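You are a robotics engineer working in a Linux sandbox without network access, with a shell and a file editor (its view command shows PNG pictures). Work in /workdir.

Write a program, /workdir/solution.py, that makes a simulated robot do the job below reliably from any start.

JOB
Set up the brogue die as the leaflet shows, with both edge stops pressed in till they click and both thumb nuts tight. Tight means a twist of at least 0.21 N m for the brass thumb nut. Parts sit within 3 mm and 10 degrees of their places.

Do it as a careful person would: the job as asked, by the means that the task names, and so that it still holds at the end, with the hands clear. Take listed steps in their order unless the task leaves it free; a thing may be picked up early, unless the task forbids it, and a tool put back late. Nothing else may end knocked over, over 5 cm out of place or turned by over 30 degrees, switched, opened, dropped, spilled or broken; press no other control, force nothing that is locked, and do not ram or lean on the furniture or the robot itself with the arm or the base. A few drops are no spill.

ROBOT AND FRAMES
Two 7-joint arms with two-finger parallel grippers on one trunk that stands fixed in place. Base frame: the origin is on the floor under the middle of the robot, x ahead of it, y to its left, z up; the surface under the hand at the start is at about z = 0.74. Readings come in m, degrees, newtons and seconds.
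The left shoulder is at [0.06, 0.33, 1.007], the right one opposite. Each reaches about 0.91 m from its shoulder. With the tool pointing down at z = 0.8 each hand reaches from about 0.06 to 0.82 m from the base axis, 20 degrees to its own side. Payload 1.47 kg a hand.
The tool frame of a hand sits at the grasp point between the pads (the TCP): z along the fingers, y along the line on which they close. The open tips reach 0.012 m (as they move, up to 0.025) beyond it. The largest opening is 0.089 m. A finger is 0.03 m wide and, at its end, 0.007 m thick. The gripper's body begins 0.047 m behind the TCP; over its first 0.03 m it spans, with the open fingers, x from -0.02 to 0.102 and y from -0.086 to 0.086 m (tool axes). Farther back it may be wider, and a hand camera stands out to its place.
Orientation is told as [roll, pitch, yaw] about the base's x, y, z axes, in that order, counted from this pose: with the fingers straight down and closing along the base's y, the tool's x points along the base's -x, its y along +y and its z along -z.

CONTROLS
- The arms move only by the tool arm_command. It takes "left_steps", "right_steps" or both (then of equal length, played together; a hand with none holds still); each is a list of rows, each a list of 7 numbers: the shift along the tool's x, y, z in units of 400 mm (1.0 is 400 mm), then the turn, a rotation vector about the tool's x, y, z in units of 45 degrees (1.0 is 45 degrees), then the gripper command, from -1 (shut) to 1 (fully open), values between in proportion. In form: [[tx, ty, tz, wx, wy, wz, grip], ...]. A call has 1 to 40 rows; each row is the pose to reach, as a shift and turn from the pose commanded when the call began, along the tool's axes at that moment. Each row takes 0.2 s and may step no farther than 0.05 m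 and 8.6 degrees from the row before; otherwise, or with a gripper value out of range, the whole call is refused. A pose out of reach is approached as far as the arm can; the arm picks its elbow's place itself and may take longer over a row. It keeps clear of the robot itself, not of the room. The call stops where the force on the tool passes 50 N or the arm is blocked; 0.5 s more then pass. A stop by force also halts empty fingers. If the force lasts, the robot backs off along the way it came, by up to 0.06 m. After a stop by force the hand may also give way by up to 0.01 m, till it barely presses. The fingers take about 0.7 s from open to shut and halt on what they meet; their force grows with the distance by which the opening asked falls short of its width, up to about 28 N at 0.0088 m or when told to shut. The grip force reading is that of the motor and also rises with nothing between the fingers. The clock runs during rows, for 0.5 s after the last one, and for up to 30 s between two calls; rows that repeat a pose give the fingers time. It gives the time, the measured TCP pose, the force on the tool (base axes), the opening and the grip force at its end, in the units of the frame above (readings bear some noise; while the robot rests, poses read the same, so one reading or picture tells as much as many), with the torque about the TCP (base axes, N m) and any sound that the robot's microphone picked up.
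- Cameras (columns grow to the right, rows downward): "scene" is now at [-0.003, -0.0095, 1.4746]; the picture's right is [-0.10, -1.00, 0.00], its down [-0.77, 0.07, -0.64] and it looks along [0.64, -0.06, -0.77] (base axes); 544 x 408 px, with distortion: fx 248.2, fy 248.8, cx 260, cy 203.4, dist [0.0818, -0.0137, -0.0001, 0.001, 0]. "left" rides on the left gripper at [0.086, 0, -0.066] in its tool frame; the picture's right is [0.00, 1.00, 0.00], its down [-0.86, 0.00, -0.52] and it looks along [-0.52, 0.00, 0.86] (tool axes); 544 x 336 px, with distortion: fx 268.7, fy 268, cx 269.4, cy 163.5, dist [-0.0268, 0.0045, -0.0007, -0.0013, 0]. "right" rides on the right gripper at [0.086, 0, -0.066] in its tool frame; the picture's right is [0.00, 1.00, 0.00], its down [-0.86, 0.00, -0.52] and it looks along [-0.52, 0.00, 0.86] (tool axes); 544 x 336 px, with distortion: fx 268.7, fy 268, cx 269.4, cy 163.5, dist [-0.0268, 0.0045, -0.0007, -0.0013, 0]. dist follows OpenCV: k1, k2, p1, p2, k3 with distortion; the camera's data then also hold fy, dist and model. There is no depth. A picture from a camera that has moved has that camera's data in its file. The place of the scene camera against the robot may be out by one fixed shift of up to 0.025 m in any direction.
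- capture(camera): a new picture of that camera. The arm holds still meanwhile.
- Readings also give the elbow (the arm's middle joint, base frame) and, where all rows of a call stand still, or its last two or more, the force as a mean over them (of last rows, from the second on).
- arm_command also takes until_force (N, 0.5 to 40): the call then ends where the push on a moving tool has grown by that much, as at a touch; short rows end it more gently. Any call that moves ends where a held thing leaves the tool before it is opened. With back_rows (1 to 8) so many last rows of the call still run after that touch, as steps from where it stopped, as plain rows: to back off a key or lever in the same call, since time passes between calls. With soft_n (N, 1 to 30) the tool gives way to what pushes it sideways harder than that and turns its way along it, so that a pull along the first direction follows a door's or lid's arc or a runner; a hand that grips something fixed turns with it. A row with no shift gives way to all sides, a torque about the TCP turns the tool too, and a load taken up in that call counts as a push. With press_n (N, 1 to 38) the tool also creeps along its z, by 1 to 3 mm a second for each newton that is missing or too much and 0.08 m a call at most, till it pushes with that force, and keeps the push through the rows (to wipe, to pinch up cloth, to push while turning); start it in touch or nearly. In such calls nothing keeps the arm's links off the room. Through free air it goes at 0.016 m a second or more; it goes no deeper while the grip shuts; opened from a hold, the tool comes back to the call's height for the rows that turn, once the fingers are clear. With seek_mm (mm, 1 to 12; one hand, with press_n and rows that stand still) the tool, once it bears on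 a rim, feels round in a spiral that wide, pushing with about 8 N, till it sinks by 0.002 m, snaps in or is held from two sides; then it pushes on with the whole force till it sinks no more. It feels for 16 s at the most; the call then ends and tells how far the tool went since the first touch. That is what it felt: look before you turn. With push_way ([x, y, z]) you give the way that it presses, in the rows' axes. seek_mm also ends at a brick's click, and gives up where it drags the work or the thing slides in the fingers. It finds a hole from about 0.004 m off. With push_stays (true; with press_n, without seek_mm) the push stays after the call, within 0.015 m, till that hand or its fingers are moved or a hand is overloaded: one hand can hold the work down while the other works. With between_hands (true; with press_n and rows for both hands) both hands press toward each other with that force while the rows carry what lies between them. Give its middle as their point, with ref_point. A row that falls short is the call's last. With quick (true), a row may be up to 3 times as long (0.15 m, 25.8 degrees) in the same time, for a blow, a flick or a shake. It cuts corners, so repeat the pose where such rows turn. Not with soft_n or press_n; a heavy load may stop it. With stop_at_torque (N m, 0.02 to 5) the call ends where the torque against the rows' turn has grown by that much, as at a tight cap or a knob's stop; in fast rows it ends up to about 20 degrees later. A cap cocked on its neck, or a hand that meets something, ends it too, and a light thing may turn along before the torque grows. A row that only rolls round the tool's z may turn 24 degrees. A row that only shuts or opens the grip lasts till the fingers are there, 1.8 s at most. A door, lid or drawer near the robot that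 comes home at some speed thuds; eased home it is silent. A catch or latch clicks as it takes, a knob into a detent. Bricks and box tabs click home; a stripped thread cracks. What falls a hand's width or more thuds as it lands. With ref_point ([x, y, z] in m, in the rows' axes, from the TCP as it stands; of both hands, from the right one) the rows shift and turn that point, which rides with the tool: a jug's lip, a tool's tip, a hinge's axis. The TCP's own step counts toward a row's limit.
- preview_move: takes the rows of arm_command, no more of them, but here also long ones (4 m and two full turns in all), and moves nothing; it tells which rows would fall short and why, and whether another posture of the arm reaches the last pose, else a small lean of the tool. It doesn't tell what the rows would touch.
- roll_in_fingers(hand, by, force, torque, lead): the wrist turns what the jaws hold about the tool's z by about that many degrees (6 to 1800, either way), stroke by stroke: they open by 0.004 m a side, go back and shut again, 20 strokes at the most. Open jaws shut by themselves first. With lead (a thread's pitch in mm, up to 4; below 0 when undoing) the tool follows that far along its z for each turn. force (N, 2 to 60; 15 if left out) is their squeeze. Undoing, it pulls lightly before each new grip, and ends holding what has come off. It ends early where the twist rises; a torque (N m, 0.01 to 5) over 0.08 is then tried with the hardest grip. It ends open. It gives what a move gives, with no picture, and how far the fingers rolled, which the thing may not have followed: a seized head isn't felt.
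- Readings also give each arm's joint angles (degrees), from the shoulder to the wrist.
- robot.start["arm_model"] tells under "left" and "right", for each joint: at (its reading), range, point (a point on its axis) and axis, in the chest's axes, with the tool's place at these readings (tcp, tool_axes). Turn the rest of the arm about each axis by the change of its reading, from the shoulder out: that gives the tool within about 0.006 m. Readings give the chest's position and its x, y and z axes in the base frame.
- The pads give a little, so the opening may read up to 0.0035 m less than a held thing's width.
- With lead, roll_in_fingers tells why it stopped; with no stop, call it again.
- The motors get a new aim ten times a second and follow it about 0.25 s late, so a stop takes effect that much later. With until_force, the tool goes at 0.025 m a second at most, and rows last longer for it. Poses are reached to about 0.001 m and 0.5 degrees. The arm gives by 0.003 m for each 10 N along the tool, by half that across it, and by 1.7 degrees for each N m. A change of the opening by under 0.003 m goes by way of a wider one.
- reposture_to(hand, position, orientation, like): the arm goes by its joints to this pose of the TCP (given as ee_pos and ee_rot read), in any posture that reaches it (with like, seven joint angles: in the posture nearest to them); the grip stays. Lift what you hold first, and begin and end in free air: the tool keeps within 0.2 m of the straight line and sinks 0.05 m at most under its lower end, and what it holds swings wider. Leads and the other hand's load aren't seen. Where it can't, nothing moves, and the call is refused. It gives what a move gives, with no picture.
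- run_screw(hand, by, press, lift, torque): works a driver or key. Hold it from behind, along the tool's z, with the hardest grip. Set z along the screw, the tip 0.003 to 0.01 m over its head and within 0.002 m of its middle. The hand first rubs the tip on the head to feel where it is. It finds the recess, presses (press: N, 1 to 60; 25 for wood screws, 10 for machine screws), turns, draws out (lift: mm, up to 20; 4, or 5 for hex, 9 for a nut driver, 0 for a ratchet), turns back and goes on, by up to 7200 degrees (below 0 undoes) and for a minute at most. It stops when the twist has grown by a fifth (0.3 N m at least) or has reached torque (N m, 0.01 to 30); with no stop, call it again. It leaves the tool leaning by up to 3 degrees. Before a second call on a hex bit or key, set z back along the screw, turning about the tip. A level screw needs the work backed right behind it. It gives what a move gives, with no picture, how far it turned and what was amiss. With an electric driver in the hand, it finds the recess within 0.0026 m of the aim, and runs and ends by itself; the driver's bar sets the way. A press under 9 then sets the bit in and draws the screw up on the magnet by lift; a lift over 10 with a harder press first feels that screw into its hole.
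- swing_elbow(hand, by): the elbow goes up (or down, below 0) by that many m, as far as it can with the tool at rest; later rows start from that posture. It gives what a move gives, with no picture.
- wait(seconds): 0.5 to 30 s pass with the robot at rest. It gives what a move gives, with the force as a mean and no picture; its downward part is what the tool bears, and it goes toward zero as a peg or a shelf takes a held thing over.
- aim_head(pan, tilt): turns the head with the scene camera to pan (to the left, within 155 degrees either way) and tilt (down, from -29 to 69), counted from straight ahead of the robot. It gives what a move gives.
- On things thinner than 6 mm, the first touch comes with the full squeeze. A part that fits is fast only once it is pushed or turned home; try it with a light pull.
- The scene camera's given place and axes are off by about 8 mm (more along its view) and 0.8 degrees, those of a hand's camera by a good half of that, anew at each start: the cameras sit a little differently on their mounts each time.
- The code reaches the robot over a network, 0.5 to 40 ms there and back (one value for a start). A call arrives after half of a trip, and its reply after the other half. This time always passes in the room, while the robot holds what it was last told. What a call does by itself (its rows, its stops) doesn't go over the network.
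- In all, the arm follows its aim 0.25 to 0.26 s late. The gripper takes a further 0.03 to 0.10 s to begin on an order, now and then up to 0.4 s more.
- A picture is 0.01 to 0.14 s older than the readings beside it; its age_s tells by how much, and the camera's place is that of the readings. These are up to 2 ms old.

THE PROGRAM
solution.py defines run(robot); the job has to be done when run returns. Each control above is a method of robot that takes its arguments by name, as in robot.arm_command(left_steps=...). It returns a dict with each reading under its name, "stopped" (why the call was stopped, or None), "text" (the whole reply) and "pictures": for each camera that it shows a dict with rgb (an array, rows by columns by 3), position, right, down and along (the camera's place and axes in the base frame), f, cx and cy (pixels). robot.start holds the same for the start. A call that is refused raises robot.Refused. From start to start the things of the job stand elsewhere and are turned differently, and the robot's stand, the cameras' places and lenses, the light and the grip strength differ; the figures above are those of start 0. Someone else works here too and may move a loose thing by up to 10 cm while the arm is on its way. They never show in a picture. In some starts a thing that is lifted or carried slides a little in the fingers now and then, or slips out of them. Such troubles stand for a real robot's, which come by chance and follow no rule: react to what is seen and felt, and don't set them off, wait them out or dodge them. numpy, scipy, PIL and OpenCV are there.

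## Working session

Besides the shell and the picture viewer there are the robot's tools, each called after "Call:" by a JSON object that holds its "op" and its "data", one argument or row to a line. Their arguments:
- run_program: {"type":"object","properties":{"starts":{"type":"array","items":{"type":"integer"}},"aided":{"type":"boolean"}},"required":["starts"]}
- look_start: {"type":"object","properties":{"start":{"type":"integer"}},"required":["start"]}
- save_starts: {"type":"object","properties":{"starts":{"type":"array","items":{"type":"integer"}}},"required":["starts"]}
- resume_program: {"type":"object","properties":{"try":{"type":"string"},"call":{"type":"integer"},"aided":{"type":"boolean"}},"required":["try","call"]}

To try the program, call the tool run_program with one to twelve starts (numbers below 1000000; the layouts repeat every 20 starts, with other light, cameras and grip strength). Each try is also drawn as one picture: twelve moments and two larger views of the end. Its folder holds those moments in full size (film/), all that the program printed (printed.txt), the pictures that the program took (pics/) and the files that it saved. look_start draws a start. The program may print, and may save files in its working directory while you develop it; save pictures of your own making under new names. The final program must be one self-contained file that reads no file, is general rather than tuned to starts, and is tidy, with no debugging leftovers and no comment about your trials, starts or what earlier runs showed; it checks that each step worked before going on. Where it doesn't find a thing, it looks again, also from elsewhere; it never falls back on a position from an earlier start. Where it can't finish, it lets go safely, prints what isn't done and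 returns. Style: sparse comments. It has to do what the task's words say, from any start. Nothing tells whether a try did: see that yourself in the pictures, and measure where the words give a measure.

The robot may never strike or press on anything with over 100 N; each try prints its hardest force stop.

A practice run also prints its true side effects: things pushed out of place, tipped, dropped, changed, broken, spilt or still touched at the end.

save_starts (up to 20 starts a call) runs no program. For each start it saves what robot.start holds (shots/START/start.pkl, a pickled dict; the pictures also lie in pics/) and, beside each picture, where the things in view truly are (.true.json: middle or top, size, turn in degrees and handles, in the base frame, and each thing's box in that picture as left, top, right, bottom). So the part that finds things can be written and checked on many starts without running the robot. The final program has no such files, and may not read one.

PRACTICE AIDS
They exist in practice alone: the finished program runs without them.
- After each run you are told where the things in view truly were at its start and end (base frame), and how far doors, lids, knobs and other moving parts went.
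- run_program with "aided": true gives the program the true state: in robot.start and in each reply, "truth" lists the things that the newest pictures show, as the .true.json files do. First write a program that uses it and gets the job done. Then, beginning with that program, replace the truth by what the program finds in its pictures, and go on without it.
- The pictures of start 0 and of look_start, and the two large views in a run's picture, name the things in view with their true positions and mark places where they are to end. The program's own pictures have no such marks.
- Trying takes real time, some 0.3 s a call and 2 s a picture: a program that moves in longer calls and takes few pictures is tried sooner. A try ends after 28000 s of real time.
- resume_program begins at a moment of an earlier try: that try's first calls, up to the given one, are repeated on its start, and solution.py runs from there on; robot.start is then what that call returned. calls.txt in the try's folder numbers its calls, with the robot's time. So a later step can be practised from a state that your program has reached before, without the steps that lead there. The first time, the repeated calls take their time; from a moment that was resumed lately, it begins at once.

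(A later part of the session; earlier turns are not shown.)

Call:
{"op": "run_program", "data": {
  "starts": [1,2,3,5,6,7,9,11,12,13,14,15],
  "aided": true
}}

```text
start 1: the program ran to its end; ended at 300 s after 207 calls; force stops 0; side effects: none; picture: runs/011_start1/film.png
truly, at the start (base frame, m): large punch middle [0.54, 0.244, 0.778], turned -90.0 degrees; large punch middle [0.595, 0.2, 0.778], turned -90.0 degrees; large punch middle [0.65, 0.288, 0.778], turned -90.0 degrees; large punch middle [0.65, 0.156, 0.778], turned -90.0 degrees; small punch middle [0.54, 0.288, 0.778], turned -90.0 degrees; small punch middle [0.54, 0.2, 0.778], turned -90.0 degrees; small punch middle [0.595, 0.244, 0.778], turned -90.0 degrees; small punch middle [0.595, 0.156, 0.778], turned -90.0 degrees; small punch middle [0.65, 0.244, 0.778], turned -90.0 degrees; small punch middle [0.65, 0.2, 0.778], turned -90.0 degrees; diamond punch middle [0.54, 0.156, 0.778], turned -90.0 degrees; diamond punch middle [0.595, 0.288, 0.778], turned -90.0 degrees; blue stripper plate middle [0.515, -0.03, 0.768], turned -90.0 degrees; red rubber spring middle [0.443, -0.161, 0.754], turned -163.0 degrees; red rubber spring middle [0.713, -0.368, 0.768], turned 124.0 degrees; brass thumb nut middle [0.555, -0.211, 0.762], turned 135.0 degrees
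truly, at the end (base frame, m): large punch middle [0.635, -0.095, 0.786], turned -90.0 degrees; large punch middle [0.635, -0.052, 0.786], turned -90.0 degrees; large punch middle [0.635, 0.036, 0.786], turned -89.0 degrees; large punch middle [0.635, -0.008, 0.786], turned -90.0 degrees; small punch middle [0.648, 0.014, 0.786], turned -90.0 degrees; small punch middle [0.648, -0.074, 0.786], turned -89.0 degrees; small punch middle [0.622, -0.074, 0.786], turned -89.0 degrees; small punch middle [0.648, -0.03, 0.786], turned -89.0 degrees; small punch middle [0.622, 0.014, 0.786], turned -92.0 degrees; small punch middle [0.622, -0.03, 0.786], turned -90.0 degrees; diamond punch middle [0.635, -0.118, 0.786], turned -135.0 degrees; diamond punch middle [0.635, 0.058, 0.786], turned -135.0 degrees; blue stripper plate middle [0.515, -0.03, 0.768], turned -90.0 degrees; red rubber spring middle [0.443, -0.161, 0.754], turned -163.0 degrees; red rubber spring middle [0.713, -0.368, 0.768], turned 124.0 degrees; brass thumb nut middle [0.555, -0.211, 0.762], turned 135.0 degrees

start 2: the program ran to its end; ended at 346 s after 214 calls; force stops 0; side effects: none; picture: runs/011_start2/film.png
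truly, at the start (base frame, m): large punch middle [0.54, 0.244, 0.778], turned -90.0 degrees; large punch middle [0.595, 0.2, 0.778], turned -90.0 degrees; large punch middle [0.65, 0.288, 0.778], turned -90.0 degrees; large punch middle [0.65, 0.156, 0.778], turned -90.0 degrees; small punch middle [0.54, 0.288, 0.778], turned -90.0 degrees; small punch middle [0.54, 0.2, 0.778], turned -90.0 degrees; small punch middle [0.595, 0.244, 0.778], turned -90.0 degrees; small punch middle [0.595, 0.156, 0.778], turned -90.0 degrees; small punch middle [0.65, 0.244, 0.778], turned -90.0 degrees; small punch middle [0.65, 0.2, 0.778], turned -90.0 degrees; diamond punch middle [0.54, 0.156, 0.778], turned -90.0 degrees; diamond punch middle [0.595, 0.288, 0.778], turned -90.0 degrees; blue stripper plate middle [0.515, -0.03, 0.768], turned -90.0 degrees; red rubber spring middle [0.722, 0.003, 0.768], turned -29.0 degrees; red rubber spring middle [0.473, -0.308, 0.768], turned 30.0 degrees; brass thumb nut middle [0.559, -0.375, 0.762], turned -126.0 degrees
truly, at the end (base frame, m): large punch middle [0.635, -0.097, 0.786], turned -89.0 degrees; large punch middle [0.635, -0.053, 0.786], turned -90.0 degrees; large punch middle [0.65, 0.288, 0.778], turned -82.0 degrees; large punch middle [0.635, -0.009, 0.786], turned -90.0 degrees; small punch middle [0.647, 0.013, 0.786], turned -90.0 degrees; small punch middle [0.648, -0.075, 0.786], turned -90.0 degrees; small punch middle [0.622, -0.075, 0.786], turned -90.0 degrees; small punch middle [0.648, -0.031, 0.786], turned -91.0 degrees; small punch middle [0.621, 0.013, 0.786], turned -90.0 degrees; small punch middle [0.622, -0.031, 0.786], turned -102.0 degrees; diamond punch middle [0.635, -0.119, 0.786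], turned -135.0 degrees; diamond punch middle [0.634, 0.057, 0.786], turned -135.0 degrees; blue stripper plate middle [0.515, -0.03, 0.768], turned -90.0 degrees; red rubber spring middle [0.722, 0.003, 0.768], turned -29.0 degrees; red rubber spring middle [0.473, -0.308, 0.768], turned 30.0 degrees; brass thumb nut middle [0.559, -0.375, 0.762], turned -126.0 degrees

start 3: the program ran to its end; ended at 370 s after 228 calls; force stops 0; side effects: none; picture: runs/011_start3/film.png
truly, at the start (base frame, m): large punch middle [0.59, 0.194, 0.778], turned -90.0 degrees; large punch middle [0.645, 0.15, 0.778], turned -90.0 degrees; large punch middle [0.7, 0.238, 0.778], turned -90.0 degrees; large punch middle [0.7, 0.106, 0.778], turned -90.0 degrees; small punch middle [0.59, 0.238, 0.778], turned -90.0 degrees; small punch middle [0.59, 0.15, 0.778], turned -90.0 degrees; small punch middle [0.645, 0.194, 0.778], turned -90.0 degrees; small punch middle [0.645, 0.106, 0.778], turned -90.0 degrees; small punch middle [0.7, 0.194, 0.778], turned -90.0 degrees; small punch middle [0.7, 0.15, 0.778], turned -90.0 degrees; diamond punch middle [0.59, 0.106, 0.778], turned -90.0 degrees; diamond punch middle [0.645, 0.238, 0.778], turned -90.0 degrees; blue stripper plate middle [0.565, -0.08, 0.768], turned -90.0 degrees; red rubber spring middle [0.527, -0.429, 0.768], turned 66.0 degrees; red rubber spring middle [0.813, -0.248, 0.768], turned 92.0 degrees; brass thumb nut middle [0.489, -0.225, 0.748], turned -103.0 degrees
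truly, at the end (base frame, m): large punch middle [0.685, -0.146, 0.786], turned -91.0 degrees; large punch middle [0.685, -0.102, 0.786], turned -95.0 degrees; large punch middle [0.685, -0.013, 0.786], turned -100.0 degrees; large punch middle [0.685, -0.058, 0.786], turned -93.0 degrees; small punch middle [0.698, -0.036, 0.786], turned -91.0 degrees; small punch middle [0.698, -0.124, 0.786], turned -101.0 degrees; small punch middle [0.672, -0.124, 0.786], turned -88.0 degrees; small punch middle [0.698, -0.08, 0.786], turned -92.0 degrees; small punch middle [0.672, -0.036, 0.786], turned -103.0 degrees; small punch middle [0.672, -0.08, 0.786], turned -91.0 degrees; diamond punch middle [0.685, -0.168, 0.786], turned -135.0 degrees; diamond punch middle [0.685, 0.008, 0.786], turned -135.0 degrees; blue stripper plate middle [0.565, -0.08, 0.768], turned -90.0 degrees; red rubber spring middle [0.527, -0.429, 0.768], turned 66.0 degrees; red rubber spring middle [0.813, -0.248, 0.768], turned 92.0 degrees; brass thumb nut middle [0.489, -0.225, 0.748], turned -103.0 degrees

start 5: the program ran to its end; ended at 334 s after 216 calls; force stops 0; side effects: none; picture: runs/011_start5/film.png
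truly, at the start (base frame, m): large punch middle [0.54, 0.244, 0.778], turned -90.0 degrees; large punch middle [0.595, 0.2, 0.778], turned -90.0 degrees; large punch middle [0.65, 0.288, 0.778], turned -90.0 degrees; large punch middle [0.65, 0.156, 0.778], turned -90.0 degrees; small punch middle [0.54, 0.288, 0.778], turned -90.0 degrees; small punch middle [0.54, 0.2, 0.778], turned -90.0 degrees; small punch middle [0.595, 0.244, 0.778], turned -90.0 degrees; small punch middle [0.595, 0.156, 0.778], turned -90.0 degrees; small punch middle [0.65, 0.244, 0.778], turned -90.0 degrees; small punch middle [0.65, 0.2, 0.778], turned -90.0 degrees; diamond punch middle [0.54, 0.156, 0.778], turned -90.0 degrees; diamond punch middle [0.595, 0.288, 0.778], turned -90.0 degrees; blue stripper plate middle [0.515, -0.03, 0.768], turned -90.0 degrees; red rubber spring middle [0.713, -0.274, 0.768], turned 153.0 degrees; red rubber spring middle [0.496, -0.189, 0.768], turned -78.0 degrees; brass thumb nut middle [0.757, -0.151, 0.762], turned 91.0 degrees
truly, at the end (base frame, m): large punch middle [0.635, -0.096, 0.786], turned -80.0 degrees; large punch middle [0.635, -0.052, 0.786], turned -83.0 degrees; large punch middle [0.635, 0.036, 0.786], turned -90.0 degrees; large punch middle [0.67, 0.161, 0.769], turned -66.0 degrees; small punch middle [0.648, 0.014, 0.786], turned -79.0 degrees; small punch middle [0.648, -0.074, 0.786], turned -79.0 degrees; small punch middle [0.622, -0.074, 0.786], turned -91.0 degrees; small punch middle [0.648, -0.03, 0.786], turned -79.0 degrees; small punch middle [0.622, 0.014, 0.786], turned -80.0 degrees; small punch middle [0.622, -0.03, 0.786], turned -89.0 degrees; diamond punch middle [0.635, -0.118, 0.786], turned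 -135.0 degrees; diamond punch middle [0.635, 0.058, 0.786], turned -135.0 degrees; blue stripper plate middle [0.515, -0.03, 0.768], turned -90.0 degrees; red rubber spring middle [0.713, -0.274, 0.768], turned 153.0 degrees; red rubber spring middle [0.496, -0.189, 0.768], turned -78.0 degrees; brass thumb nut middle [0.757, -0.151, 0.762], turned 91.0 degrees

start 6: the program ran to its end; ended at 376 s after 236 calls; force stops 0; side effects: none; picture: runs/011_start6/film.png
truly, at the start (base frame, m): large punch middle [0.59, 0.244, 0.778], turned -90.0 degrees; large punch middle [0.645, 0.2, 0.778], turned -90.0 degrees; large punch middle [0.7, 0.288, 0.778], turned -90.0 degrees; large punch middle [0.7, 0.156, 0.778], turned -90.0 degrees; small punch middle [0.59, 0.288, 0.778], turned -90.0 degrees; small punch middle [0.59, 0.2, 0.778], turned -90.0 degrees; small punch middle [0.645, 0.244, 0.778], turned -90.0 degrees; small punch middle [0.645, 0.156, 0.778], turned -90.0 degrees; small punch middle [0.7, 0.244, 0.778], turned -90.0 degrees; small punch middle [0.7, 0.2, 0.778], turned -90.0 degrees; diamond punch middle [0.59, 0.156, 0.778], turned -90.0 degrees; diamond punch middle [0.645, 0.288, 0.778], turned -90.0 degrees; blue stripper plate middle [0.565, -0.03, 0.768], turned -90.0 degrees; red rubber spring middle [0.491, -0.116, 0.754], turned 43.0 degrees; red rubber spring middle [0.494, -0.363, 0.754], turned 140.0 degrees; brass thumb nut middle [0.771, -0.237, 0.762], turned -2.0 degrees
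truly, at the end (base frame, m): large punch middle [0.685, -0.096, 0.786], turned -86.0 degrees; large punch middle [0.685, -0.052, 0.786], turned -91.0 degrees; large punch middle [0.685, 0.036, 0.786], turned -93.0 degrees; large punch middle [0.685, -0.008, 0.786], turned -90.0 degrees; small punch middle [0.698, 0.014, 0.786], turned -97.0 degrees; small punch middle [0.698, -0.074, 0.786], turned -79.0 degrees; small punch middle [0.672, -0.074, 0.786], turned -85.0 degrees; small punch middle [0.698, -0.029, 0.786], turned -78.0 degrees; small punch middle [0.672, 0.014, 0.786], turned -94.0 degrees; small punch middle [0.672, -0.03, 0.786], turned -84.0 degrees; diamond punch middle [0.685, -0.118, 0.786], turned -135.0 degrees; diamond punch middle [0.685, 0.058, 0.786], turned -135.0 degrees; blue stripper plate middle [0.565, -0.03, 0.768], turned -90.0 degrees; red rubber spring middle [0.491, -0.116, 0.754], turned 43.0 degrees; red rubber spring middle [0.494, -0.363, 0.754], turned 140.0 degrees; brass thumb nut middle [0.771, -0.237, 0.762], turned -2.0 degrees

start 7: the program ran to its end; ended at 293 s after 205 calls; force stops 0; side effects: none; picture: runs/011_start7/film.png
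truly, at the start (base frame, m): large punch middle [0.54, 0.244, 0.778], turned -90.0 degrees; large punch middle [0.595, 0.2, 0.778], turned -90.0 degrees; large punch middle [0.65, 0.288, 0.778], turned -90.0 degrees; large punch middle [0.65, 0.156, 0.778], turned -90.0 degrees; small punch middle [0.54, 0.288, 0.778], turned -90.0 degrees; small punch middle [0.54, 0.2, 0.778], turned -90.0 degrees; small punch middle [0.595, 0.244, 0.778], turned -90.0 degrees; small punch middle [0.595, 0.156, 0.778], turned -90.0 degrees; small punch middle [0.65, 0.244, 0.778], turned -90.0 degrees; small punch middle [0.65, 0.2, 0.778], turned -90.0 degrees; diamond punch middle [0.54, 0.156, 0.778], turned -90.0 degrees; diamond punch middle [0.595, 0.288, 0.778], turned -90.0 degrees; blue stripper plate middle [0.515, -0.03, 0.768], turned -90.0 degrees; red rubber spring middle [0.735, -0.3, 0.768], turned 123.0 degrees; red rubber spring middle [0.756, -0.168, 0.768], turned 64.0 degrees; brass thumb nut middle [0.738, -0.008, 0.762], turned 130.0 degrees
truly, at the end (base frame, m): large punch middle [0.635, -0.096, 0.786], turned -89.0 degrees; large punch middle [0.635, -0.052, 0.786], turned -89.0 degrees; large punch middle [0.635, 0.036, 0.786], turned -89.0 degrees; large punch middle [0.635, -0.008, 0.786], turned -90.0 degrees; small punch middle [0.648, 0.014, 0.786], turned -92.0 degrees; small punch middle [0.648, -0.074, 0.786], turned -89.0 degrees; small punch middle [0.622, -0.074, 0.786], turned -88.0 degrees; small punch middle [0.648, -0.03, 0.786], turned -92.0 degrees; small punch middle [0.622, 0.014, 0.786], turned -89.0 degrees; small punch middle [0.622, -0.03, 0.786], turned -89.0 degrees; diamond punch middle [0.635, -0.118, 0.786], turned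 -135.0 degrees; diamond punch middle [0.635, 0.058, 0.786], turned -135.0 degrees; blue stripper plate middle [0.515, -0.03, 0.768], turned -90.0 degrees; red rubber spring middle [0.735, -0.3, 0.768], turned 123.0 degrees; red rubber spring middle [0.756, -0.168, 0.768], turned 64.0 degrees; brass thumb nut middle [0.738, -0.008, 0.762], turned 130.0 degrees

start 9: the program ran to its end; ended at 341 s after 216 calls; force stops 0; side effects: none; picture: runs/011_start9/film.png
truly, at the start (base frame, m): large punch middle [0.54, 0.294, 0.778], turned -90.0 degrees; large punch middle [0.595, 0.25, 0.778], turned -90.0 degrees; large punch middle [0.65, 0.338, 0.778], turned -90.0 degrees; large punch middle [0.65, 0.206, 0.778], turned -90.0 degrees; small punch middle [0.54, 0.338, 0.778], turned -90.0 degrees; small punch middle [0.54, 0.25, 0.778], turned -90.0 degrees; small punch middle [0.595, 0.294, 0.778], turned -90.0 degrees; small punch middle [0.595, 0.206, 0.778], turned -90.0 degrees; small punch middle [0.65, 0.294, 0.778], turned -90.0 degrees; small punch middle [0.65, 0.25, 0.778], turned -90.0 degrees; diamond punch middle [0.54, 0.206, 0.778], turned -90.0 degrees; diamond punch middle [0.595, 0.338, 0.778], turned -90.0 degrees; blue stripper plate middle [0.515, 0.02, 0.768], turned -90.0 degrees; red rubber spring middle [0.786, -0.307, 0.751], turned 93.0 degrees; red rubber spring middle [0.706, -0.335, 0.768], turned 68.0 degrees; brass thumb nut middle [0.448, 0.04, 0.748], turned 57.0 degrees
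truly, at the end (base frame, m): large punch middle [0.635, -0.046, 0.786], turned -90.0 degrees; large punch middle [0.635, -0.002, 0.786], turned -90.0 degrees; large punch middle [0.635, 0.087, 0.786], turned -88.0 degrees; large punch middle [0.635, 0.042, 0.786], turned -89.0 degrees; small punch middle [0.648, 0.065, 0.786], turned -79.0 degrees; small punch middle [0.648, -0.024, 0.786], turned -92.0 degrees; small punch middle [0.622, -0.024, 0.786], turned -92.0 degrees; small punch middle [0.648, 0.02, 0.786], turned -92.0 degrees; small punch middle [0.622, 0.064, 0.786], turned -79.0 degrees; small punch middle [0.622, 0.02, 0.786], turned -89.0 degrees; diamond punch middle [0.635, -0.068, 0.786], turned -135.0 degrees; diamond punch middle [0.635, 0.108, 0.786], turned -135.0 degrees; blue stripper plate middle [0.515, 0.02, 0.768], turned -90.0 degrees; red rubber spring middle [0.786, -0.307, 0.751], turned 93.0 degrees; red rubber spring middle [0.706, -0.335, 0.768], turned 68.0 degrees; brass thumb nut middle [0.448, 0.04, 0.748], turned 57.0 degrees

start 11: the program ran to its end; ended at 300 s after 208 calls; force stops 0; side effects: none; picture: runs/011_start11/film.png
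truly, at the start (base frame, m): large punch middle [0.54, 0.244, 0.778], turned -90.0 degrees; large punch middle [0.595, 0.2, 0.778], turned -90.0 degrees; large punch middle [0.65, 0.288, 0.778], turned -90.0 degrees; large punch middle [0.65, 0.156, 0.778], turned -90.0 degrees; small punch middle [0.54, 0.288, 0.778], turned -90.0 degrees; small punch middle [0.54, 0.2, 0.778], turned -90.0 degrees; small punch middle [0.595, 0.244, 0.778], turned -90.0 degrees; small punch middle [0.595, 0.156, 0.778], turned -90.0 degrees; small punch middle [0.65, 0.244, 0.778], turned -90.0 degrees; small punch middle [0.65, 0.2, 0.778], turned -90.0 degrees; diamond punch middle [0.54, 0.156, 0.778], turned -90.0 degrees; diamond punch middle [0.595, 0.288, 0.778], turned -90.0 degrees; blue stripper plate middle [0.515, -0.03, 0.768], turned -90.0 degrees; red rubber spring middle [0.447, -0.285, 0.754], turned 101.0 degrees; red rubber spring middle [0.745, -0.331, 0.768], turned -126.0 degrees; brass thumb nut middle [0.747, -0.272, 0.762], turned 4.0 degrees
truly, at the end (base frame, m): large punch middle [0.635, -0.096, 0.786], turned -90.0 degrees; large punch middle [0.635, -0.052, 0.786], turned -89.0 degrees; large punch middle [0.635, 0.036, 0.786], turned -90.0 degrees; large punch middle [0.635, -0.008, 0.786], turned -91.0 degrees; small punch middle [0.648, 0.014, 0.786], turned -97.0 degrees; small punch middle [0.648, -0.074, 0.786], turned -79.0 degrees; small punch middle [0.622, -0.074, 0.786], turned -91.0 degrees; small punch middle [0.648, -0.03, 0.786], turned -90.0 degrees; small punch middle [0.622, 0.014, 0.786], turned -92.0 degrees; small punch middle [0.622, -0.03, 0.786], turned -90.0 degrees; diamond punch middle [0.635, -0.118, 0.786],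 turned -135.0 degrees; diamond punch middle [0.635, 0.058, 0.786], turned -135.0 degrees; blue stripper plate middle [0.515, -0.03, 0.768], turned -90.0 degrees; red rubber spring middle [0.447, -0.285, 0.754], turned 101.0 degrees; red rubber spring middle [0.745, -0.331, 0.768], turned -126.0 degrees; brass thumb nut middle [0.747, -0.272, 0.762], turned 4.0 degrees

start 12: the program ran to its end; ended at 326 s after 216 calls; force stops 0; side effects: none; picture: runs/011_start12/film.png
truly, at the start (base frame, m): large punch middle [0.54, 0.244, 0.778], turned -90.0 degrees; large punch middle [0.595, 0.2, 0.778], turned -90.0 degrees; large punch middle [0.65, 0.288, 0.778], turned -90.0 degrees; large punch middle [0.65, 0.156, 0.778], turned -90.0 degrees; small punch middle [0.54, 0.288, 0.778], turned -90.0 degrees; small punch middle [0.54, 0.2, 0.778], turned -90.0 degrees; small punch middle [0.595, 0.244, 0.778], turned -90.0 degrees; small punch middle [0.595, 0.156, 0.778], turned -90.0 degrees; small punch middle [0.65, 0.244, 0.778], turned -90.0 degrees; small punch middle [0.65, 0.2, 0.778], turned -90.0 degrees; diamond punch middle [0.54, 0.156, 0.778], turned -90.0 degrees; diamond punch middle [0.595, 0.288, 0.778], turned -90.0 degrees; blue stripper plate middle [0.515, -0.03, 0.768], turned -90.0 degrees; red rubber spring middle [0.434, -0.084, 0.754], turned 173.0 degrees; red rubber spring middle [0.764, -0.348, 0.768], turned 47.0 degrees; brass thumb nut middle [0.602, -0.229, 0.762], turned -134.0 degrees
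truly, at the end (base frame, m): large punch middle [0.635, -0.096, 0.786], turned -90.0 degrees; large punch middle [0.635, -0.052, 0.786], turned -98.0 degrees; large punch middle [0.635, 0.036, 0.786], turned -86.0 degrees; large punch middle [0.635, -0.008, 0.786], turned -90.0 degrees; small punch middle [0.648, 0.015, 0.786], turned -79.0 degrees; small punch middle [0.648, -0.074, 0.786], turned -90.0 degrees; small punch middle [0.622, -0.074, 0.786], turned -89.0 degrees; small punch middle [0.648, -0.03, 0.786], turned -79.0 degrees; small punch middle [0.622, 0.014, 0.786], turned -89.0 degrees; small punch middle [0.622, -0.03, 0.786], turned -99.0 degrees; diamond punch middle [0.635, -0.118, 0.786], turned -135.0 degrees; diamond punch middle [0.635, 0.058, 0.786], turned -135.0 degrees; blue stripper plate middle [0.515, -0.03, 0.768], turned -90.0 degrees; red rubber spring middle [0.434, -0.084, 0.754], turned 173.0 degrees; red rubber spring middle [0.764, -0.348, 0.768], turned 47.0 degrees; brass thumb nut middle [0.602, -0.229, 0.762], turned -134.0 degrees

start 13: the program ran to its end; ended at 337 s after 213 calls; force stops 0; side effects: none; picture: runs/011_start13/film.png
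truly, at the start (base frame, m): large punch middle [0.54, 0.194, 0.778], turned -90.0 degrees; large punch middle [0.595, 0.15, 0.778], turned -90.0 degrees; large punch middle [0.65, 0.238, 0.778], turned -90.0 degrees; large punch middle [0.65, 0.106, 0.778], turned -90.0 degrees; small punch middle [0.54, 0.238, 0.778], turned -90.0 degrees; small punch middle [0.54, 0.15, 0.778], turned -90.0 degrees; small punch middle [0.595, 0.194, 0.778], turned -90.0 degrees; small punch middle [0.595, 0.106, 0.778], turned -90.0 degrees; small punch middle [0.65, 0.194, 0.778], turned -90.0 degrees; small punch middle [0.65, 0.15, 0.778], turned -90.0 degrees; diamond punch middle [0.54, 0.106, 0.778], turned -90.0 degrees; diamond punch middle [0.595, 0.238, 0.778], turned -90.0 degrees; blue stripper plate middle [0.515, -0.08, 0.768], turned -90.0 degrees; red rubber spring middle [0.496, -0.305, 0.768], turned -41.0 degrees; red rubber spring middle [0.442, -0.346, 0.754], turned -157.0 degrees; brass thumb nut middle [0.426, -0.013, 0.748], turned -104.0 degrees
truly, at the end (base frame, m): large punch middle [0.635, -0.146, 0.786], turned -87.0 degrees; large punch middle [0.635, -0.102, 0.786], turned -91.0 degrees; large punch middle [0.635, -0.014, 0.786], turned -89.0 degrees; large punch middle [0.635, -0.058, 0.786], turned -89.0 degrees; small punch middle [0.648, -0.036, 0.786], turned -79.0 degrees; small punch middle [0.648, -0.124, 0.786], turned -90.0 degrees; small punch middle [0.622, -0.124, 0.786], turned -90.0 degrees; small punch middle [0.648, -0.08, 0.786], turned -90.0 degrees; small punch middle [0.622, -0.036, 0.786], turned -90.0 degrees; small punch middle [0.622, -0.08, 0.786], turned -92.0 degrees; diamond punch middle [0.635, -0.167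, 0.786], turned -135.0 degrees; diamond punch middle [0.635, 0.008, 0.786], turned -135.0 degrees; blue stripper plate middle [0.515, -0.08, 0.768], turned -90.0 degrees; red rubber spring middle [0.496, -0.305, 0.768], turned -41.0 degrees; red rubber spring middle [0.442, -0.346, 0.754], turned -157.0 degrees; brass thumb nut middle [0.426, -0.013, 0.748], turned -104.0 degrees

start 14: the program ran to its end; ended at 344 s after 220 calls; force stops 0; side effects: none; picture: runs/011_start14/film.png
truly, at the start (base frame, m): large punch middle [0.54, 0.244, 0.778], turned -90.0 degrees; large punch middle [0.595, 0.2, 0.778], turned -90.0 degrees; large punch middle [0.65, 0.288, 0.778], turned -90.0 degrees; large punch middle [0.65, 0.156, 0.778], turned -90.0 degrees; small punch middle [0.54, 0.288, 0.778], turned -90.0 degrees; small punch middle [0.54, 0.2, 0.778], turned -90.0 degrees; small punch middle [0.595, 0.244, 0.778], turned -90.0 degrees; small punch middle [0.595, 0.156, 0.778], turned -90.0 degrees; small punch middle [0.65, 0.244, 0.778], turned -90.0 degrees; small punch middle [0.65, 0.2, 0.778], turned -90.0 degrees; diamond punch middle [0.54, 0.156, 0.778], turned -90.0 degrees; diamond punch middle [0.595, 0.288, 0.778], turned -90.0 degrees; blue stripper plate middle [0.515, -0.03, 0.768], turned -90.0 degrees; red rubber spring middle [0.748, -0.132, 0.768], turned -162.0 degrees; red rubber spring middle [0.452, -0.288, 0.754], turned -60.0 degrees; brass thumb nut middle [0.48, -0.342, 0.762], turned -76.0 degrees
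truly, at the end (base frame, m): large punch middle [0.635, -0.096, 0.786], turned -84.0 degrees; large punch middle [0.635, -0.052, 0.786], turned -90.0 degrees; large punch middle [0.635, 0.036, 0.786], turned -89.0 degrees; large punch middle [0.635, -0.008, 0.786], turned -89.0 degrees; small punch middle [0.648, 0.014, 0.786], turned -102.0 degrees; small punch middle [0.648, -0.074, 0.786], turned -90.0 degrees; small punch middle [0.622, -0.074, 0.786], turned -85.0 degrees; small punch middle [0.648, -0.03, 0.786], turned -88.0 degrees; small punch middle [0.622, 0.014, 0.786], turned -98.0 degrees; small punch middle [0.622, -0.03, 0.786], turned -91.0 degrees; diamond punch middle [0.635, -0.118, 0.786], turned -135.0 degrees; diamond punch middle [0.635, 0.058, 0.786], turned -135.0 degrees; blue stripper plate middle [0.515, -0.03, 0.768], turned -90.0 degrees; red rubber spring middle [0.748, -0.132, 0.768], turned -162.0 degrees; red rubber spring middle [0.452, -0.288, 0.754], turned -60.0 degrees; brass thumb nut middle [0.48, -0.342, 0.762], turned -76.0 degrees

start 15: the program ran to its end; ended at 295 s after 205 calls; force stops 0; side effects: none; picture: runs/011_start15/film.png
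truly, at the start (base frame, m): large punch middle [0.59, 0.194, 0.778], turned -90.0 degrees; large punch middle [0.645, 0.15, 0.778], turned -90.0 degrees; large punch middle [0.7, 0.238, 0.778], turned -90.0 degrees; large punch middle [0.7, 0.106, 0.778], turned -90.0 degrees; small punch middle [0.59, 0.238, 0.778], turned -90.0 degrees; small punch middle [0.59, 0.15, 0.778], turned -90.0 degrees; small punch middle [0.645, 0.194, 0.778], turned -90.0 degrees; small punch middle [0.645, 0.106, 0.778], turned -90.0 degrees; small punch middle [0.7, 0.194, 0.778], turned -90.0 degrees; small punch middle [0.7, 0.15, 0.778], turned -90.0 degrees; diamond punch middle [0.59, 0.106, 0.778], turned -90.0 degrees; diamond punch middle [0.645, 0.238, 0.778], turned -90.0 degrees; blue stripper plate middle [0.565, -0.08, 0.768], turned -90.0 degrees; red rubber spring middle [0.551, -0.385, 0.768], turned -54.0 degrees; red rubber spring middle [0.696, -0.388, 0.768], turned -172.0 degrees; brass thumb nut middle [0.796, -0.079, 0.762], turned -177.0 degrees
truly, at the end (base frame, m): large punch middle [0.685, -0.146, 0.786], turned -79.0 degrees; large punch middle [0.685, -0.102, 0.786], turned -89.0 degrees; large punch middle [0.685, -0.014, 0.786], turned -90.0 degrees; large punch middle [0.685, -0.058, 0.786], turned -90.0 degrees; small punch middle [0.698, -0.035, 0.786], turned -83.0 degrees; small punch middle [0.698, -0.124, 0.786], turned -85.0 degrees; small punch middle [0.672, -0.124, 0.786], turned -85.0 degrees; small punch middle [0.698, -0.079, 0.786], turned -79.0 degrees; small punch middle [0.672, -0.036, 0.786], turned -90.0 degrees; small punch middle [0.672, -0.08, 0.786], turned -91.0 degrees; diamond punch middle [0.685, -0.168, 0.786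], turned -135.0 degrees; diamond punch middle [0.685, 0.008, 0.786], turned -135.0 degrees; blue stripper plate middle [0.565, -0.08, 0.768], turned -90.0 degrees; red rubber spring middle [0.551, -0.385, 0.768], turned -54.0 degrees; red rubber spring middle [0.696, -0.388, 0.768], turned -172.0 degrees; brass thumb nut middle [0.796, -0.079, 0.762], turned -177.0 degrees
```

```bash
cd /workdir/runs; grep -c . 011_*/log.txt
```

```text
011_start1/log.txt:263
011_start11/log.txt:265
011_start12/log.txt:275
011_start13/log.txt:271
011_start14/log.txt:281
011_start15/log.txt:261
011_start2/log.txt:272
011_start3/log.txt:291
011_start5/log.txt:275
011_start6/log.txt:301
011_start7/log.txt:261
011_start9/log.txt:275
```

```bash
cd /workdir/runs; cat > ../dev/an1.py <<'EOF'
import re,glob,sys,numpy as np
for f in sorted(glob.glob('/workdir/runs/011_*/log.txt'),key=lambda s:int(re.search(r'start(\d+)',s)[1])):
    t=open(f).read(); print(f.split('/')[-2], re.findall(r'array\(\[([^\]]*)\]\), (-?[\d.]+)\), \(array.*med',t))
    out=[]
    for k,b in enumerate(re.split(r'\n(?=PUNCH|STOP)',t)[1:]):
        tr=re.findall(r'pic \d+ (\w+)\n\s+truth ([a-z ]+) ([-\d.,]+) tilt (\w+)',b)
        d={a:(np.array(eval(c)),e) for a,n,c,e in tr}
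        s=''
        if 'grasp' in d and 'hover' in d:
            dd=d['hover'][0]-d['grasp'][0]
            if np.abs(dd).max()>1.6 or d['hover'][1] not in('0','1'): s+=' SLIDE%s t%s'%(np.round(dd).tolist(),d['hover'][1])
        elif 'hover' in d and (np.abs(d['hover'][0]).max()>2 or d['hover'][1] not in('0','1')): s+=' SL%s t%s'%(np.round(d['hover'][0]).tolist(),d['hover'][1])
        if 'miss' in b: s+=' m'
        if 'left the' in b or 'leaves' in b or 'no longer' in b: s+=' LOST'
        if b.startswith('STOP') and 'snap' not in b: s+=' NOSNAP'
        if s: out.append('%d:%s'%(k,s))
    print('   ',' | '.join(out))
EOF
python3 ../dev/an1.py; cat 011_*/log.txt | grep -o "\['.*'\]" | sed -E 's/[0-9.-]+/N/g' | sort | uniq -c | sort -rn | cut -c1-400
```

```text
011_start1 [('635.75, -29.8 , 776.36', '-0.01'), ('633.04, -29.54, 776.53', '0.0')]
    9: SLIDE[-1.0, 0.0, 0.0] t2 | 12: SL[-27.0, -23.0, -24.0] t0 m | 13: SL[-25.0, 22.0, -23.0] t0
011_start2 [('635.61, -30.01, 776.78', '0.02'), ('633.28, -29.25, 776.49', '-0.07')]
    8: SLIDE[0.0, 0.0, 0.0] t2 | 9: SLIDE[1.0, 4.0, -79.0] t0 LOST | 10: m | 11: m | 12: SL[-24.0, -23.0, -26.0] t0 m | 13: SL[-25.0, 20.0, -28.0] t0
011_start3 [('684.94, -78.56, 776.68', '0.15'), ('685.19, -81.37, 776.95', '-0.03')]
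    0: m | 1: SLIDE[0.0, 0.0, -1.0] t2 | 2: SLIDE[0.0, -1.0, -0.0] t3 m | 3: SLIDE[0.0, 1.0, 0.0] t2 m | 4: SLIDE[-0.0, 1.0, -1.0] t2 | 5: m | 6: SLIDE[0.0, 1.0, 0.0] t3 | 7: SLIDE[0.0, -1.0, -5.0] t1 m | 8: SLIDE[0.0, 1.0, 0.0] t2 | 9: m | 11: m | 12: m | 13: SL[-24.0, 22.0, -26.0] t0
011_start5 [('634.5 , -30.8 , 776.98', '0.11'), ('635.15, -28.19, 776.78', '-0.03')]
    0: m | 8: SLIDE[-12.0, 19.0, -22.0] t0 LOST | 10: m | 11: SLIDE[-0.0, -0.0, 0.0] t2 m | 12: m | 13: SL[-24.0, 23.0, -28.0] t0
011_start6 [('684.41, -28.38, 777.34', '0.05'), ('685.48, -31.69, 776.34', '-0.03')]
    0: SLIDE[-0.0, 0.0, -0.0] t2 m | 1: SLIDE[0.0, -1.0, -0.0] t2 m | 3: m | 4: m | 5: m | 6: m | 7: SLIDE[0.0, 0.0, 0.0] t2 | 8: m | 9: m | 11: m | 12: SL[-25.0, -23.0, -26.0] t0 m | 13: SL[-22.0, 19.0, -26.0] t0 m
011_start7 [('634.73, -30.94, 776.65', '0.02'), ('634.88, -29.18, 776.22', '-0.12')]
    8: SLIDE[1.0, -1.0, 0.0] t2 | 13: SL[-23.0, 22.0, -25.0] t0
011_start9 [('633.81,  20.08, 776.61', '0.15'), ('635.93,  21.14, 776.57', '0.04')]
    2: m | 5: m | 9: SLIDE[-0.0, 0.0, 0.0] t2 | 11: m | 12: SL[-23.0, -21.0, -26.0] t0 | 13: SL[-22.0, 22.0, -26.0] t0 m
011_start11 [('634.01, -31.42, 776.67', '-0.08'), ('635.24, -29.44, 776.45', '-0.25')]
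    0: m | 11: SLIDE[-0.0, 2.0, -1.0] t0 | 12: SL[0.0, 2.0, 0.0] t0 | 13: SL[-22.0, 25.0, -25.0] t0 NOSNAP
011_start12 [('633.41, -29.64, 776.97', '0.08'), ('636.57, -29.38, 776.63', '-0.03')]
    1: m | 10: m | 11: SLIDE[0.0, 2.0, 0.0] t1 m | 12: SL[-21.0, -22.0, -28.0] t0 m | 13: SL[-23.0, 21.0, -27.0] t0
011_start13 [('635.47, -78.83, 776.03', '0.2'), ('633.66, -80.13, 776.13', '0.11')]
    2: m | 9: SLIDE[-0.0, -0.0, -0.0] t2 | 11: m | 12: SL[-24.0, -25.0, -26.0] t0 m | 13: SL[-25.0, 21.0, -24.0] t0
011_start14 [('635.55, -30.45, 776.96', '-0.01'), ('633.65, -28.93, 777.04', '0.13')]
    2: m | 3: m | 4: SLIDE[0.0, -1.0, -0.0] t2 m | 8: SLIDE[0.0, 0.0, -0.0] t3 m | 9: SLIDE[-1.0, 0.0, -1.0] t2 | 11: m | 12: SL[-23.0, -21.0, -25.0] t0 | 13: SL[-24.0, 24.0, -26.0] t0
011_start15 [('684.1 , -80.27, 776.55', '0.03'), ('685.94, -79.08, 776.52', '0.0')]
    12: SL[-23.0, -21.0, -26.0] t0 | 13: SL[-24.0, 22.0, -25.0] t0
     35 ['stopped in row N (left hand): touch']
     26 ['the left tool went since the first touch: [N, N, N]', 'stopped in row N (left hand): it sank and bears again, or is held from two sides; the commanded pose is now the measured one']
     14 ['heard: snap']
      9 ['the right tool went since the first touch: [N, N, N]', 'heard: snap', 'stopped in row N (right hand): it sank and bears again, or is held from two sides; the commanded pose is now the measured one']
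      9 ['the left tool went since the first touch: [N, N, N]']
      9 ['stopped in row N (right hand): touch']
      2 ['stopped in row N (left hand): the held thing left the tool; the commanded pose is now the measured one']
```

```bash
cd /workdir/runs; sh() { awk -v k=$2 '/^(PUNCH|STOP)/{n++} n==k+1' 011_start$1/log.txt | cut -c1-260; echo; }; sh 2 9; sh 5 8; sh 3 7; sh 11 13; sh 6 3;  sh 6 11; sh 12 10
```

```text
PUNCH l (15, 318) (0, 66) 30
    145 l 10 t215 p 647.1,286.7,836.1 e -0.3,-2.0,0.4 F 0.0,0.0,0.5 Tz 0.01 w21.5/21.5  
    146 l 7 t216 p 647.1,288.5,805.8 e -0.3,-0.2,0.1 F -0.7,0.4,0.5 Tz 0.02 w21.5/21.5 {'until_force': 8} 
    147 l 2 t218 p 647.1,288.4,805.8 e -0.3,-0.3,0.1 F -0.9,-0.3,0.4 Tz 0.0 w12.0/0.0  
    pic 046 grasp
      truth large punch 1.3,-0.7,0.0 tilt 0 yaw -90.0
    149 l 4 t219 p 646.6,286.7,883.8 e -0.8,-2.0,-1.9 F -0.1,0.2,-1.2 Tz 0.0 w0.0/0.0  
    150 l 12 t220 p 646.2,284.1,884.1 e 14.1,247.4,48.4 F -0.5,-2.8,-0.7 Tz 0.13 w0.0/0.0  ['stopped in row 1 (left hand): the held thing left the tool; the commanded pose is now the measured one']
    pic 047 hover
      truth large punch 2.3,3.6,-79.3 tilt 0 yaw -82.0
    152 l 40 t228 p 641.7,172.9,853.4 e 2.1,3.8,-0.3 F 0.1,0.5,-0.2 Tz -0.02 w0.0/0.0 {'until_force': 8} 
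    153 l 40 t234 p 637.3,103.0,834.0 e 4.2,49.0,10.7 F -0.9,1.3,1.1 Tz -0.02 w0.0/0.0 {'until_force': 8} ['stopped in row 28 (left hand): touch']
    154 l 2 t236 p 637.4,106.8,835.2 e 0.1,3.8,1.2 F -1.0,4.7,0.9 Tz -0.07 w14.9/15.0  
    155 l 6 t238 p 631.5,36.0,884.8 e -0.6,-0.7,2.1 F 0.3,0.7,-0.3 Tz 0.01 w14.9/15.0  
    pic 048 done
      truth small punch 13.6,-23.7,-0.5 tilt 0 yaw -90.0

PUNCH l (15, 186) (0, 22) 30
    137 l 8 t207 p 649.7,158.4,836.4 e 0.7,0.6,0.4 F -0.4,-0.7,-1.0 Tz 0.01 w21.6/21.5  
    138 l 7 t209 p 649.5,158.0,806.1 e 0.5,0.2,0.1 F -1.0,0.8,0.0 Tz -0.01 w21.6/21.5 {'until_force': 8} 
    139 l 2 t210 p 649.5,157.7,806.0 e 0.5,-0.1,0.0 F 0.1,-2.0,0.1 Tz 0.0 w12.1/0.0  
    pic 045 grasp
      truth large punch -0.3,0.2,-0.3 tilt 2 yaw -90.0
    141 l 4 t212 p 648.1,158.1,886.4 e -0.9,0.3,0.4 F -0.7,0.3,0.3 Tz -0.02 w0.0/0.0  ['stopped in row 4 (left hand): the held thing left the tool; the commanded pose is now the measured one']
    142 l 10 t214 p 633.3,-5.3,835.2 e -0.6,0.9,-0.8 F 0.0,0.0,0.2 Tz 0.01 w0.0/0.0  
    pic 046 hover
      truth small punch -12.1,19.2,-22.5 tilt 0 yaw -80.0
    144 l 6 t216 p 633.9,-6.4,819.0 e -0.0,-0.2,0.0 F -0.4,0.0,-0.4 Tz -0.03 w0.0/0.0 {'until_force': 8} 
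    145 l 2 t217 p 634.0,-6.3,819.0 e 0.1,-0.1,0.0 F -0.1,0.0,0.0 Tz 0.03 w14.7/15.0  
    146 l 5 t219 p 635.2,-4.8,883.8 e 1.3,1.4,0.8 F 0.0,0.5,-0.3 Tz 0.01 w14.7/15.0  
    pic 047 done
      truth small punch 12.8,20.2,-0.8 tilt 0 yaw -79.0

PUNCH l (-40, 230) (0, -22) 30
    135 l 10 t222 p 643.9,150.0,836.1 e -0.1,1.3,-0.1 F 0.2,-1.0,-1.1 Tz -0.02 w21.9/21.5  
    136 l 7 t224 p 645.3,148.4,804.9 e 1.3,-0.3,-1.3 F 0.6,-0.2,0.6 Tz -0.02 w21.9/21.5 {'until_force': 8} 
    137 l 2 t225 p 645.3,148.8,804.7 e 1.3,0.1,-1.5 F 0.6,0.7,0.1 Tz 0.0 w12.1/0.0  
    pic 048 grasp
      truth large punch -0.3,0.3,-0.4 tilt 1 yaw -90.0
    139 l 4 t226 p 644.5,149.3,885.4 e 0.5,0.6,-0.8 F -0.8,0.3,0.0 Tz -0.04 w12.1/0.0  
    140 l 12 t229 p 683.9,-103.2,834.8 e -0.0,0.2,-1.4 F -0.7,0.9,-0.3 Tz 0.01 w12.1/0.0  
    pic 049 hover
      truth large punch 0.1,-0.7,-5.5 tilt 1 yaw -92.0
    142 l 6 t231 p 685.7,-101.7,830.4 e 1.8,1.7,11.2 F 0.7,0.1,-0.3 Tz 0.01 w12.1/0.0 {'until_force': 8} ['stopped in row 6 (left hand): touch']
    pic 050 miss
    144 l 2 t239 p 683.0,-101.1,817.2 e -2.7,0.6,-13.2 F 1.4,-0.7,0.6 Tz -0.03 w12.1/0.0 {'press_n': 8, 'seek_mm': 4, 'push_way': [-0.5015107371594576, -0.004529901546804242, 0.8651395612880928]} ['the left tool went since the first touch: [-0.0028, 0.0009, -0
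    pic 051 sought
      truth large punch 0.5,0.7,-5.0 tilt 5 yaw -95.0
    146 l 2 t241 p 683.0,-101.1,817.2 e 0.0,0.0,0.0 F -0.5,-1.1,0.1 Tz 0.02 w14.3/15.0  
    147 l 5 t242 p 685.1,-100.7,883.9 e 1.2,2.7,0.7 F 1.3,-0.3,0.8 Tz -0.02 w14.3/15.0  
    pic 052 done
      truth large punch -0.2,1.4,-0.9 tilt 0 yaw -95.0

STOP (37, -66) 25
    196 r 11 t284 p 679.9,-324.7,842.6 e 0.1,-1.2,-5.1 F 0.7,-0.2,-0.4 Tz 0.01 w25.8/26.0  
    197 r 7 t286 p 680.4,-323.9,813.0 e 0.6,-0.4,-4.7 F 0.6,-0.2,0.1 Tz -0.02 w25.8/26.0 {'until_force': 8} 
    198 r 2 t287 p 680.5,-323.3,813.3 e 0.7,0.2,-4.4 F 0.0,1.9,-0.1 Tz -0.02 w13.0/0.0  
    pic 061 grasp
    200 r 5 t289 p 679.6,-323.4,892.6 e -0.2,0.1,-5.1 F -0.1,-0.6,-0.1 Tz -0.01 w13.0/0.0  
    201 r 12 t292 p 671.5,-98.4,842.6 e -0.7,-0.9,-5.1 F 0.4,0.2,0.2 Tz 0.02 w13.0/0.0  
    pic 062 hover
      truth small punch -21.6,24.7,-25.0 tilt 0 yaw -79.0
    203 r 6 t294 p 672.9,-97.7,834.2 e 0.7,-0.2,3.5 F -0.8,-0.2,-0.6 Tz 0.03 w13.0/0.0 {'until_force': 8} ['stopped in row 6 (right hand): touch']
    204 r 4 t295 p 673.1,-97.1,834.0 e 0.2,0.6,8.8 F -2.7,-1.0,11.4 Tz -0.01 w13.0/0.0 {'until_force': 20} 
    205 r 2 t297 p 672.9,-97.0,834.2 e -0.2,0.1,0.2 F 0.4,0.2,0.2 Tz 0.01 w19.7/20.0  
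    206 r 4 t298 p 670.3,-99.1,884.6 e -1.9,-1.6,-10.1 F -0.8,0.0,0.4 Tz 0.02 w19.7/20.0  
    pic 063 done
      truth small punch -22.9,23.5,-5.7 tilt 0 yaw -79.0
    208 r 8 t300 p 452.0,-328.7,1002.0 e 2.0,1.3,2.0 F -0.4,-0.1,-0.1 Tz -0.02 w19.7/20.0  

PUNCH s (-40, 274) (-13, -44) 30
    85 l 9 t150 p 642.7,240.9,836.6 e -1.7,-1.4,1.0 F 0.3,0.7,0.2 Tz 0.04 w18.8/18.5  
    86 l 7 t152 p 642.9,241.1,805.1 e -1.5,-1.2,-0.5 F 0.7,-0.1,0.7 Tz 0.0 w18.8/18.5 {'until_force': 8} 
    87 l 2 t153 p 643.1,242.3,805.1 e -1.3,-0.0,-0.5 F -0.3,1.4,-0.6 Tz 0.01 w9.4/0.0  
    pic 032 grasp
      truth small punch -0.6,0.7,0.2 tilt 2 yaw -90.0
    89 l 4 t155 p 643.4,241.8,885.1 e -1.0,-0.5,-0.5 F -0.9,-0.7,-0.7 Tz 0.05 w9.4/0.0  
    90 l 14 t158 p 670.6,-75.0,835.3 e -0.6,0.7,-0.3 F 0.2,0.4,-0.2 Tz 0.02 w9.4/0.0  
    pic 033 hover
      truth small punch -0.1,0.0,-0.0 tilt 1 yaw -90.0
    92 l 6 t160 p 671.6,-76.2,827.1 e 0.4,-0.5,8.5 F 0.3,-0.4,0.7 Tz 0.02 w9.1/0.0 {'until_force': 8} ['stopped in row 6 (left hand): touch']
    pic 034 miss
    94 l 2 t168 p 670.2,-73.2,811.6 e -1.4,3.0,-15.5 F -0.7,0.3,-0.1 Tz 0.02 w9.1/0.0 {'press_n': 8, 'seek_mm': 4, 'push_way': [-0.5030199466302351, 0.003016882060581911, 0.8642695364958481]} ['the left tool went since the first touch: [-0.0016, 0.0031, -0.015
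    pic 035 sought
      truth small punch -1.0,-0.2,1.6 tilt 1 yaw -85.0
    96 l 2 t170 p 670.2,-73.2,811.5 e 0.0,0.0,-0.1 F 0.5,1.2,0.2 Tz 0.03 w11.8/12.0  
    97 l 5 t171 p 670.9,-76.3,882.2 e -0.3,-0.6,-0.4 F 0.4,-0.7,0.2 Tz -0.02 w11.8/12.0  
    pic 036 done
      truth small punch -0.5,1.7,-0.3 tilt 0 yaw -85.0

PUNCH d (-40, 318) (0, 88) 30
    191 l 13 t310 p 643.6,287.0,850.2 e -0.8,0.7,-0.9 F -0.3,-0.1,0.0 Tz 0.01 w14.8/15.5  
    192 l 7 t312 p 644.3,286.8,821.1 e -0.1,0.5,0.0 F -1.0,0.8,-0.1 Tz -0.01 w14.8/15.5 {'until_force': 8} 
    193 l 2 t313 p 644.3,286.9,821.1 e -0.1,0.6,0.0 F -0.5,0.6,0.0 Tz 0.0 w6.1/0.0  
    pic 068 grasp
      truth diamond punch -0.6,0.7,0.2 tilt 1 yaw -89.0
    195 l 4 t314 p 644.6,285.5,899.8 e 0.2,-0.8,-1.3 F 0.2,0.4,-0.7 Tz -0.02 w6.1/0.0  
    196 l 12 t317 p 685.4,56.6,849.8 e 0.8,-0.6,-1.3 F -0.8,0.7,-0.4 Tz 0.02 w6.1/0.0  
    pic 069 hover
      truth diamond punch -0.2,0.8,-0.5 tilt 1 yaw -134.0
    198 l 6 t319 p 684.6,56.7,843.0 e -0.0,-0.5,8.9 F 0.3,-0.2,0.7 Tz -0.02 w6.1/0.0 {'until_force': 8} ['stopped in row 6 (left hand): touch']
    pic 070 miss
    200 l 2 t324 p 682.3,58.5,828.9 e -2.3,1.8,-14.1 F 0.5,0.4,1.5 Tz 0.05 w6.1/0.0 {'press_n': 8, 'seek_mm': 4, 'push_way': [-0.5060337641211639, 0.004516090376074228, 0.862501846083289]} ['the left tool went since the first touch: [-0.0023, 0.0019, -0.0139]'
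    pic 071 sought
      truth diamond punch -0.0,0.2,0.3 tilt 3 yaw -135.0
    202 l 2 t325 p 682.2,58.4,828.8 e -0.1,-0.1,-0.1 F -0.1,-0.3,0.3 Tz -0.01 w8.3/9.0  
    203 l 5 t327 p 685.2,58.8,899.2 e 0.6,1.6,1.1 F 0.4,0.0,0.7 Tz -0.01 w8.3/9.0  
    pic 072 done
      truth diamond punch -0.5,1.7,-0.3 tilt 0 yaw -135.0
    205 l 6 t329 p 556.0,19.4,877.2 e 0.5,1.0,0.9 F 0.6,-0.4,-0.5 Tz 0.01 w8.3/9.0  
    pic 073 check
    207 l 8 t331 p 452.8,329.5,998.2 e 2.8,-0.5,-1.8 F 0.8,0.4,0.1 Tz -0.02 w8.3/9.0  

PUNCH d (-95, 186) (0, -88) 30
    159 l 7 t243 p 540.7,156.8,849.6 e 0.3,0.1,-1.8 F 0.3,0.4,0.1 Tz -0.01 w14.8/15.5  
    160 l 7 t245 p 541.8,156.6,820.6 e 1.4,-0.1,-0.8 F -0.6,0.4,0.3 Tz -0.05 w14.8/15.5 {'until_force': 8} 
    161 l 2 t246 p 541.8,156.7,820.8 e 1.4,0.0,-0.6 F 0.4,-0.1,0.5 Tz 0.0 w5.8/0.0  
    pic 051 grasp
      truth diamond punch -1.7,0.3,-0.1 tilt 0 yaw -90.0
    163 l 4 t247 p 540.8,155.7,900.9 e 0.4,-1.0,-0.5 F -0.2,-0.4,-0.4 Tz 0.01 w5.8/0.0  
    164 l 13 t250 p 637.3,-117.3,849.7 e 1.7,-0.8,-1.7 F -0.2,-0.5,0.1 Tz -0.03 w5.8/0.0  
    pic 052 hover
      truth diamond punch -1.1,1.3,-1.0 tilt 0 yaw -135.0
    166 l 6 t252 p 637.6,-117.7,843.0 e 2.0,-1.2,8.6 F 0.8,0.7,0.3 Tz 0.01 w5.8/0.0 {'until_force': 8} ['stopped in row 6 (left hand): touch']
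    pic 053 miss
    168 l 2 t259 p 635.7,-121.0,828.9 e -1.9,-3.3,-14.1 F 0.5,1.3,1.2 Tz -0.02 w5.8/0.0 {'press_n': 8, 'seek_mm': 4, 'push_way': [-0.5015107371594574, -0.0030199420305944413, 0.865146149771187]} ['the left tool went since the first touch: [-0.002, -0.0034, -0.
    pic 054 sought
      truth diamond punch -1.1,1.1,-0.2 tilt 2 yaw -135.0
    170 l 2 t260 p 635.5,-121.1,828.7 e -0.2,-0.1,-0.2 F 0.7,-0.1,-0.1 Tz 0.0 w8.1/9.0  
    171 l 5 t262 p 635.2,-115.9,898.6 e -0.4,0.6,0.2 F -1.4,0.8,0.7 Tz 0.01 w8.1/9.0  
    pic 055 done
      truth diamond punch -1.5,-0.6,-0.6 tilt 0 yaw -135.0
```

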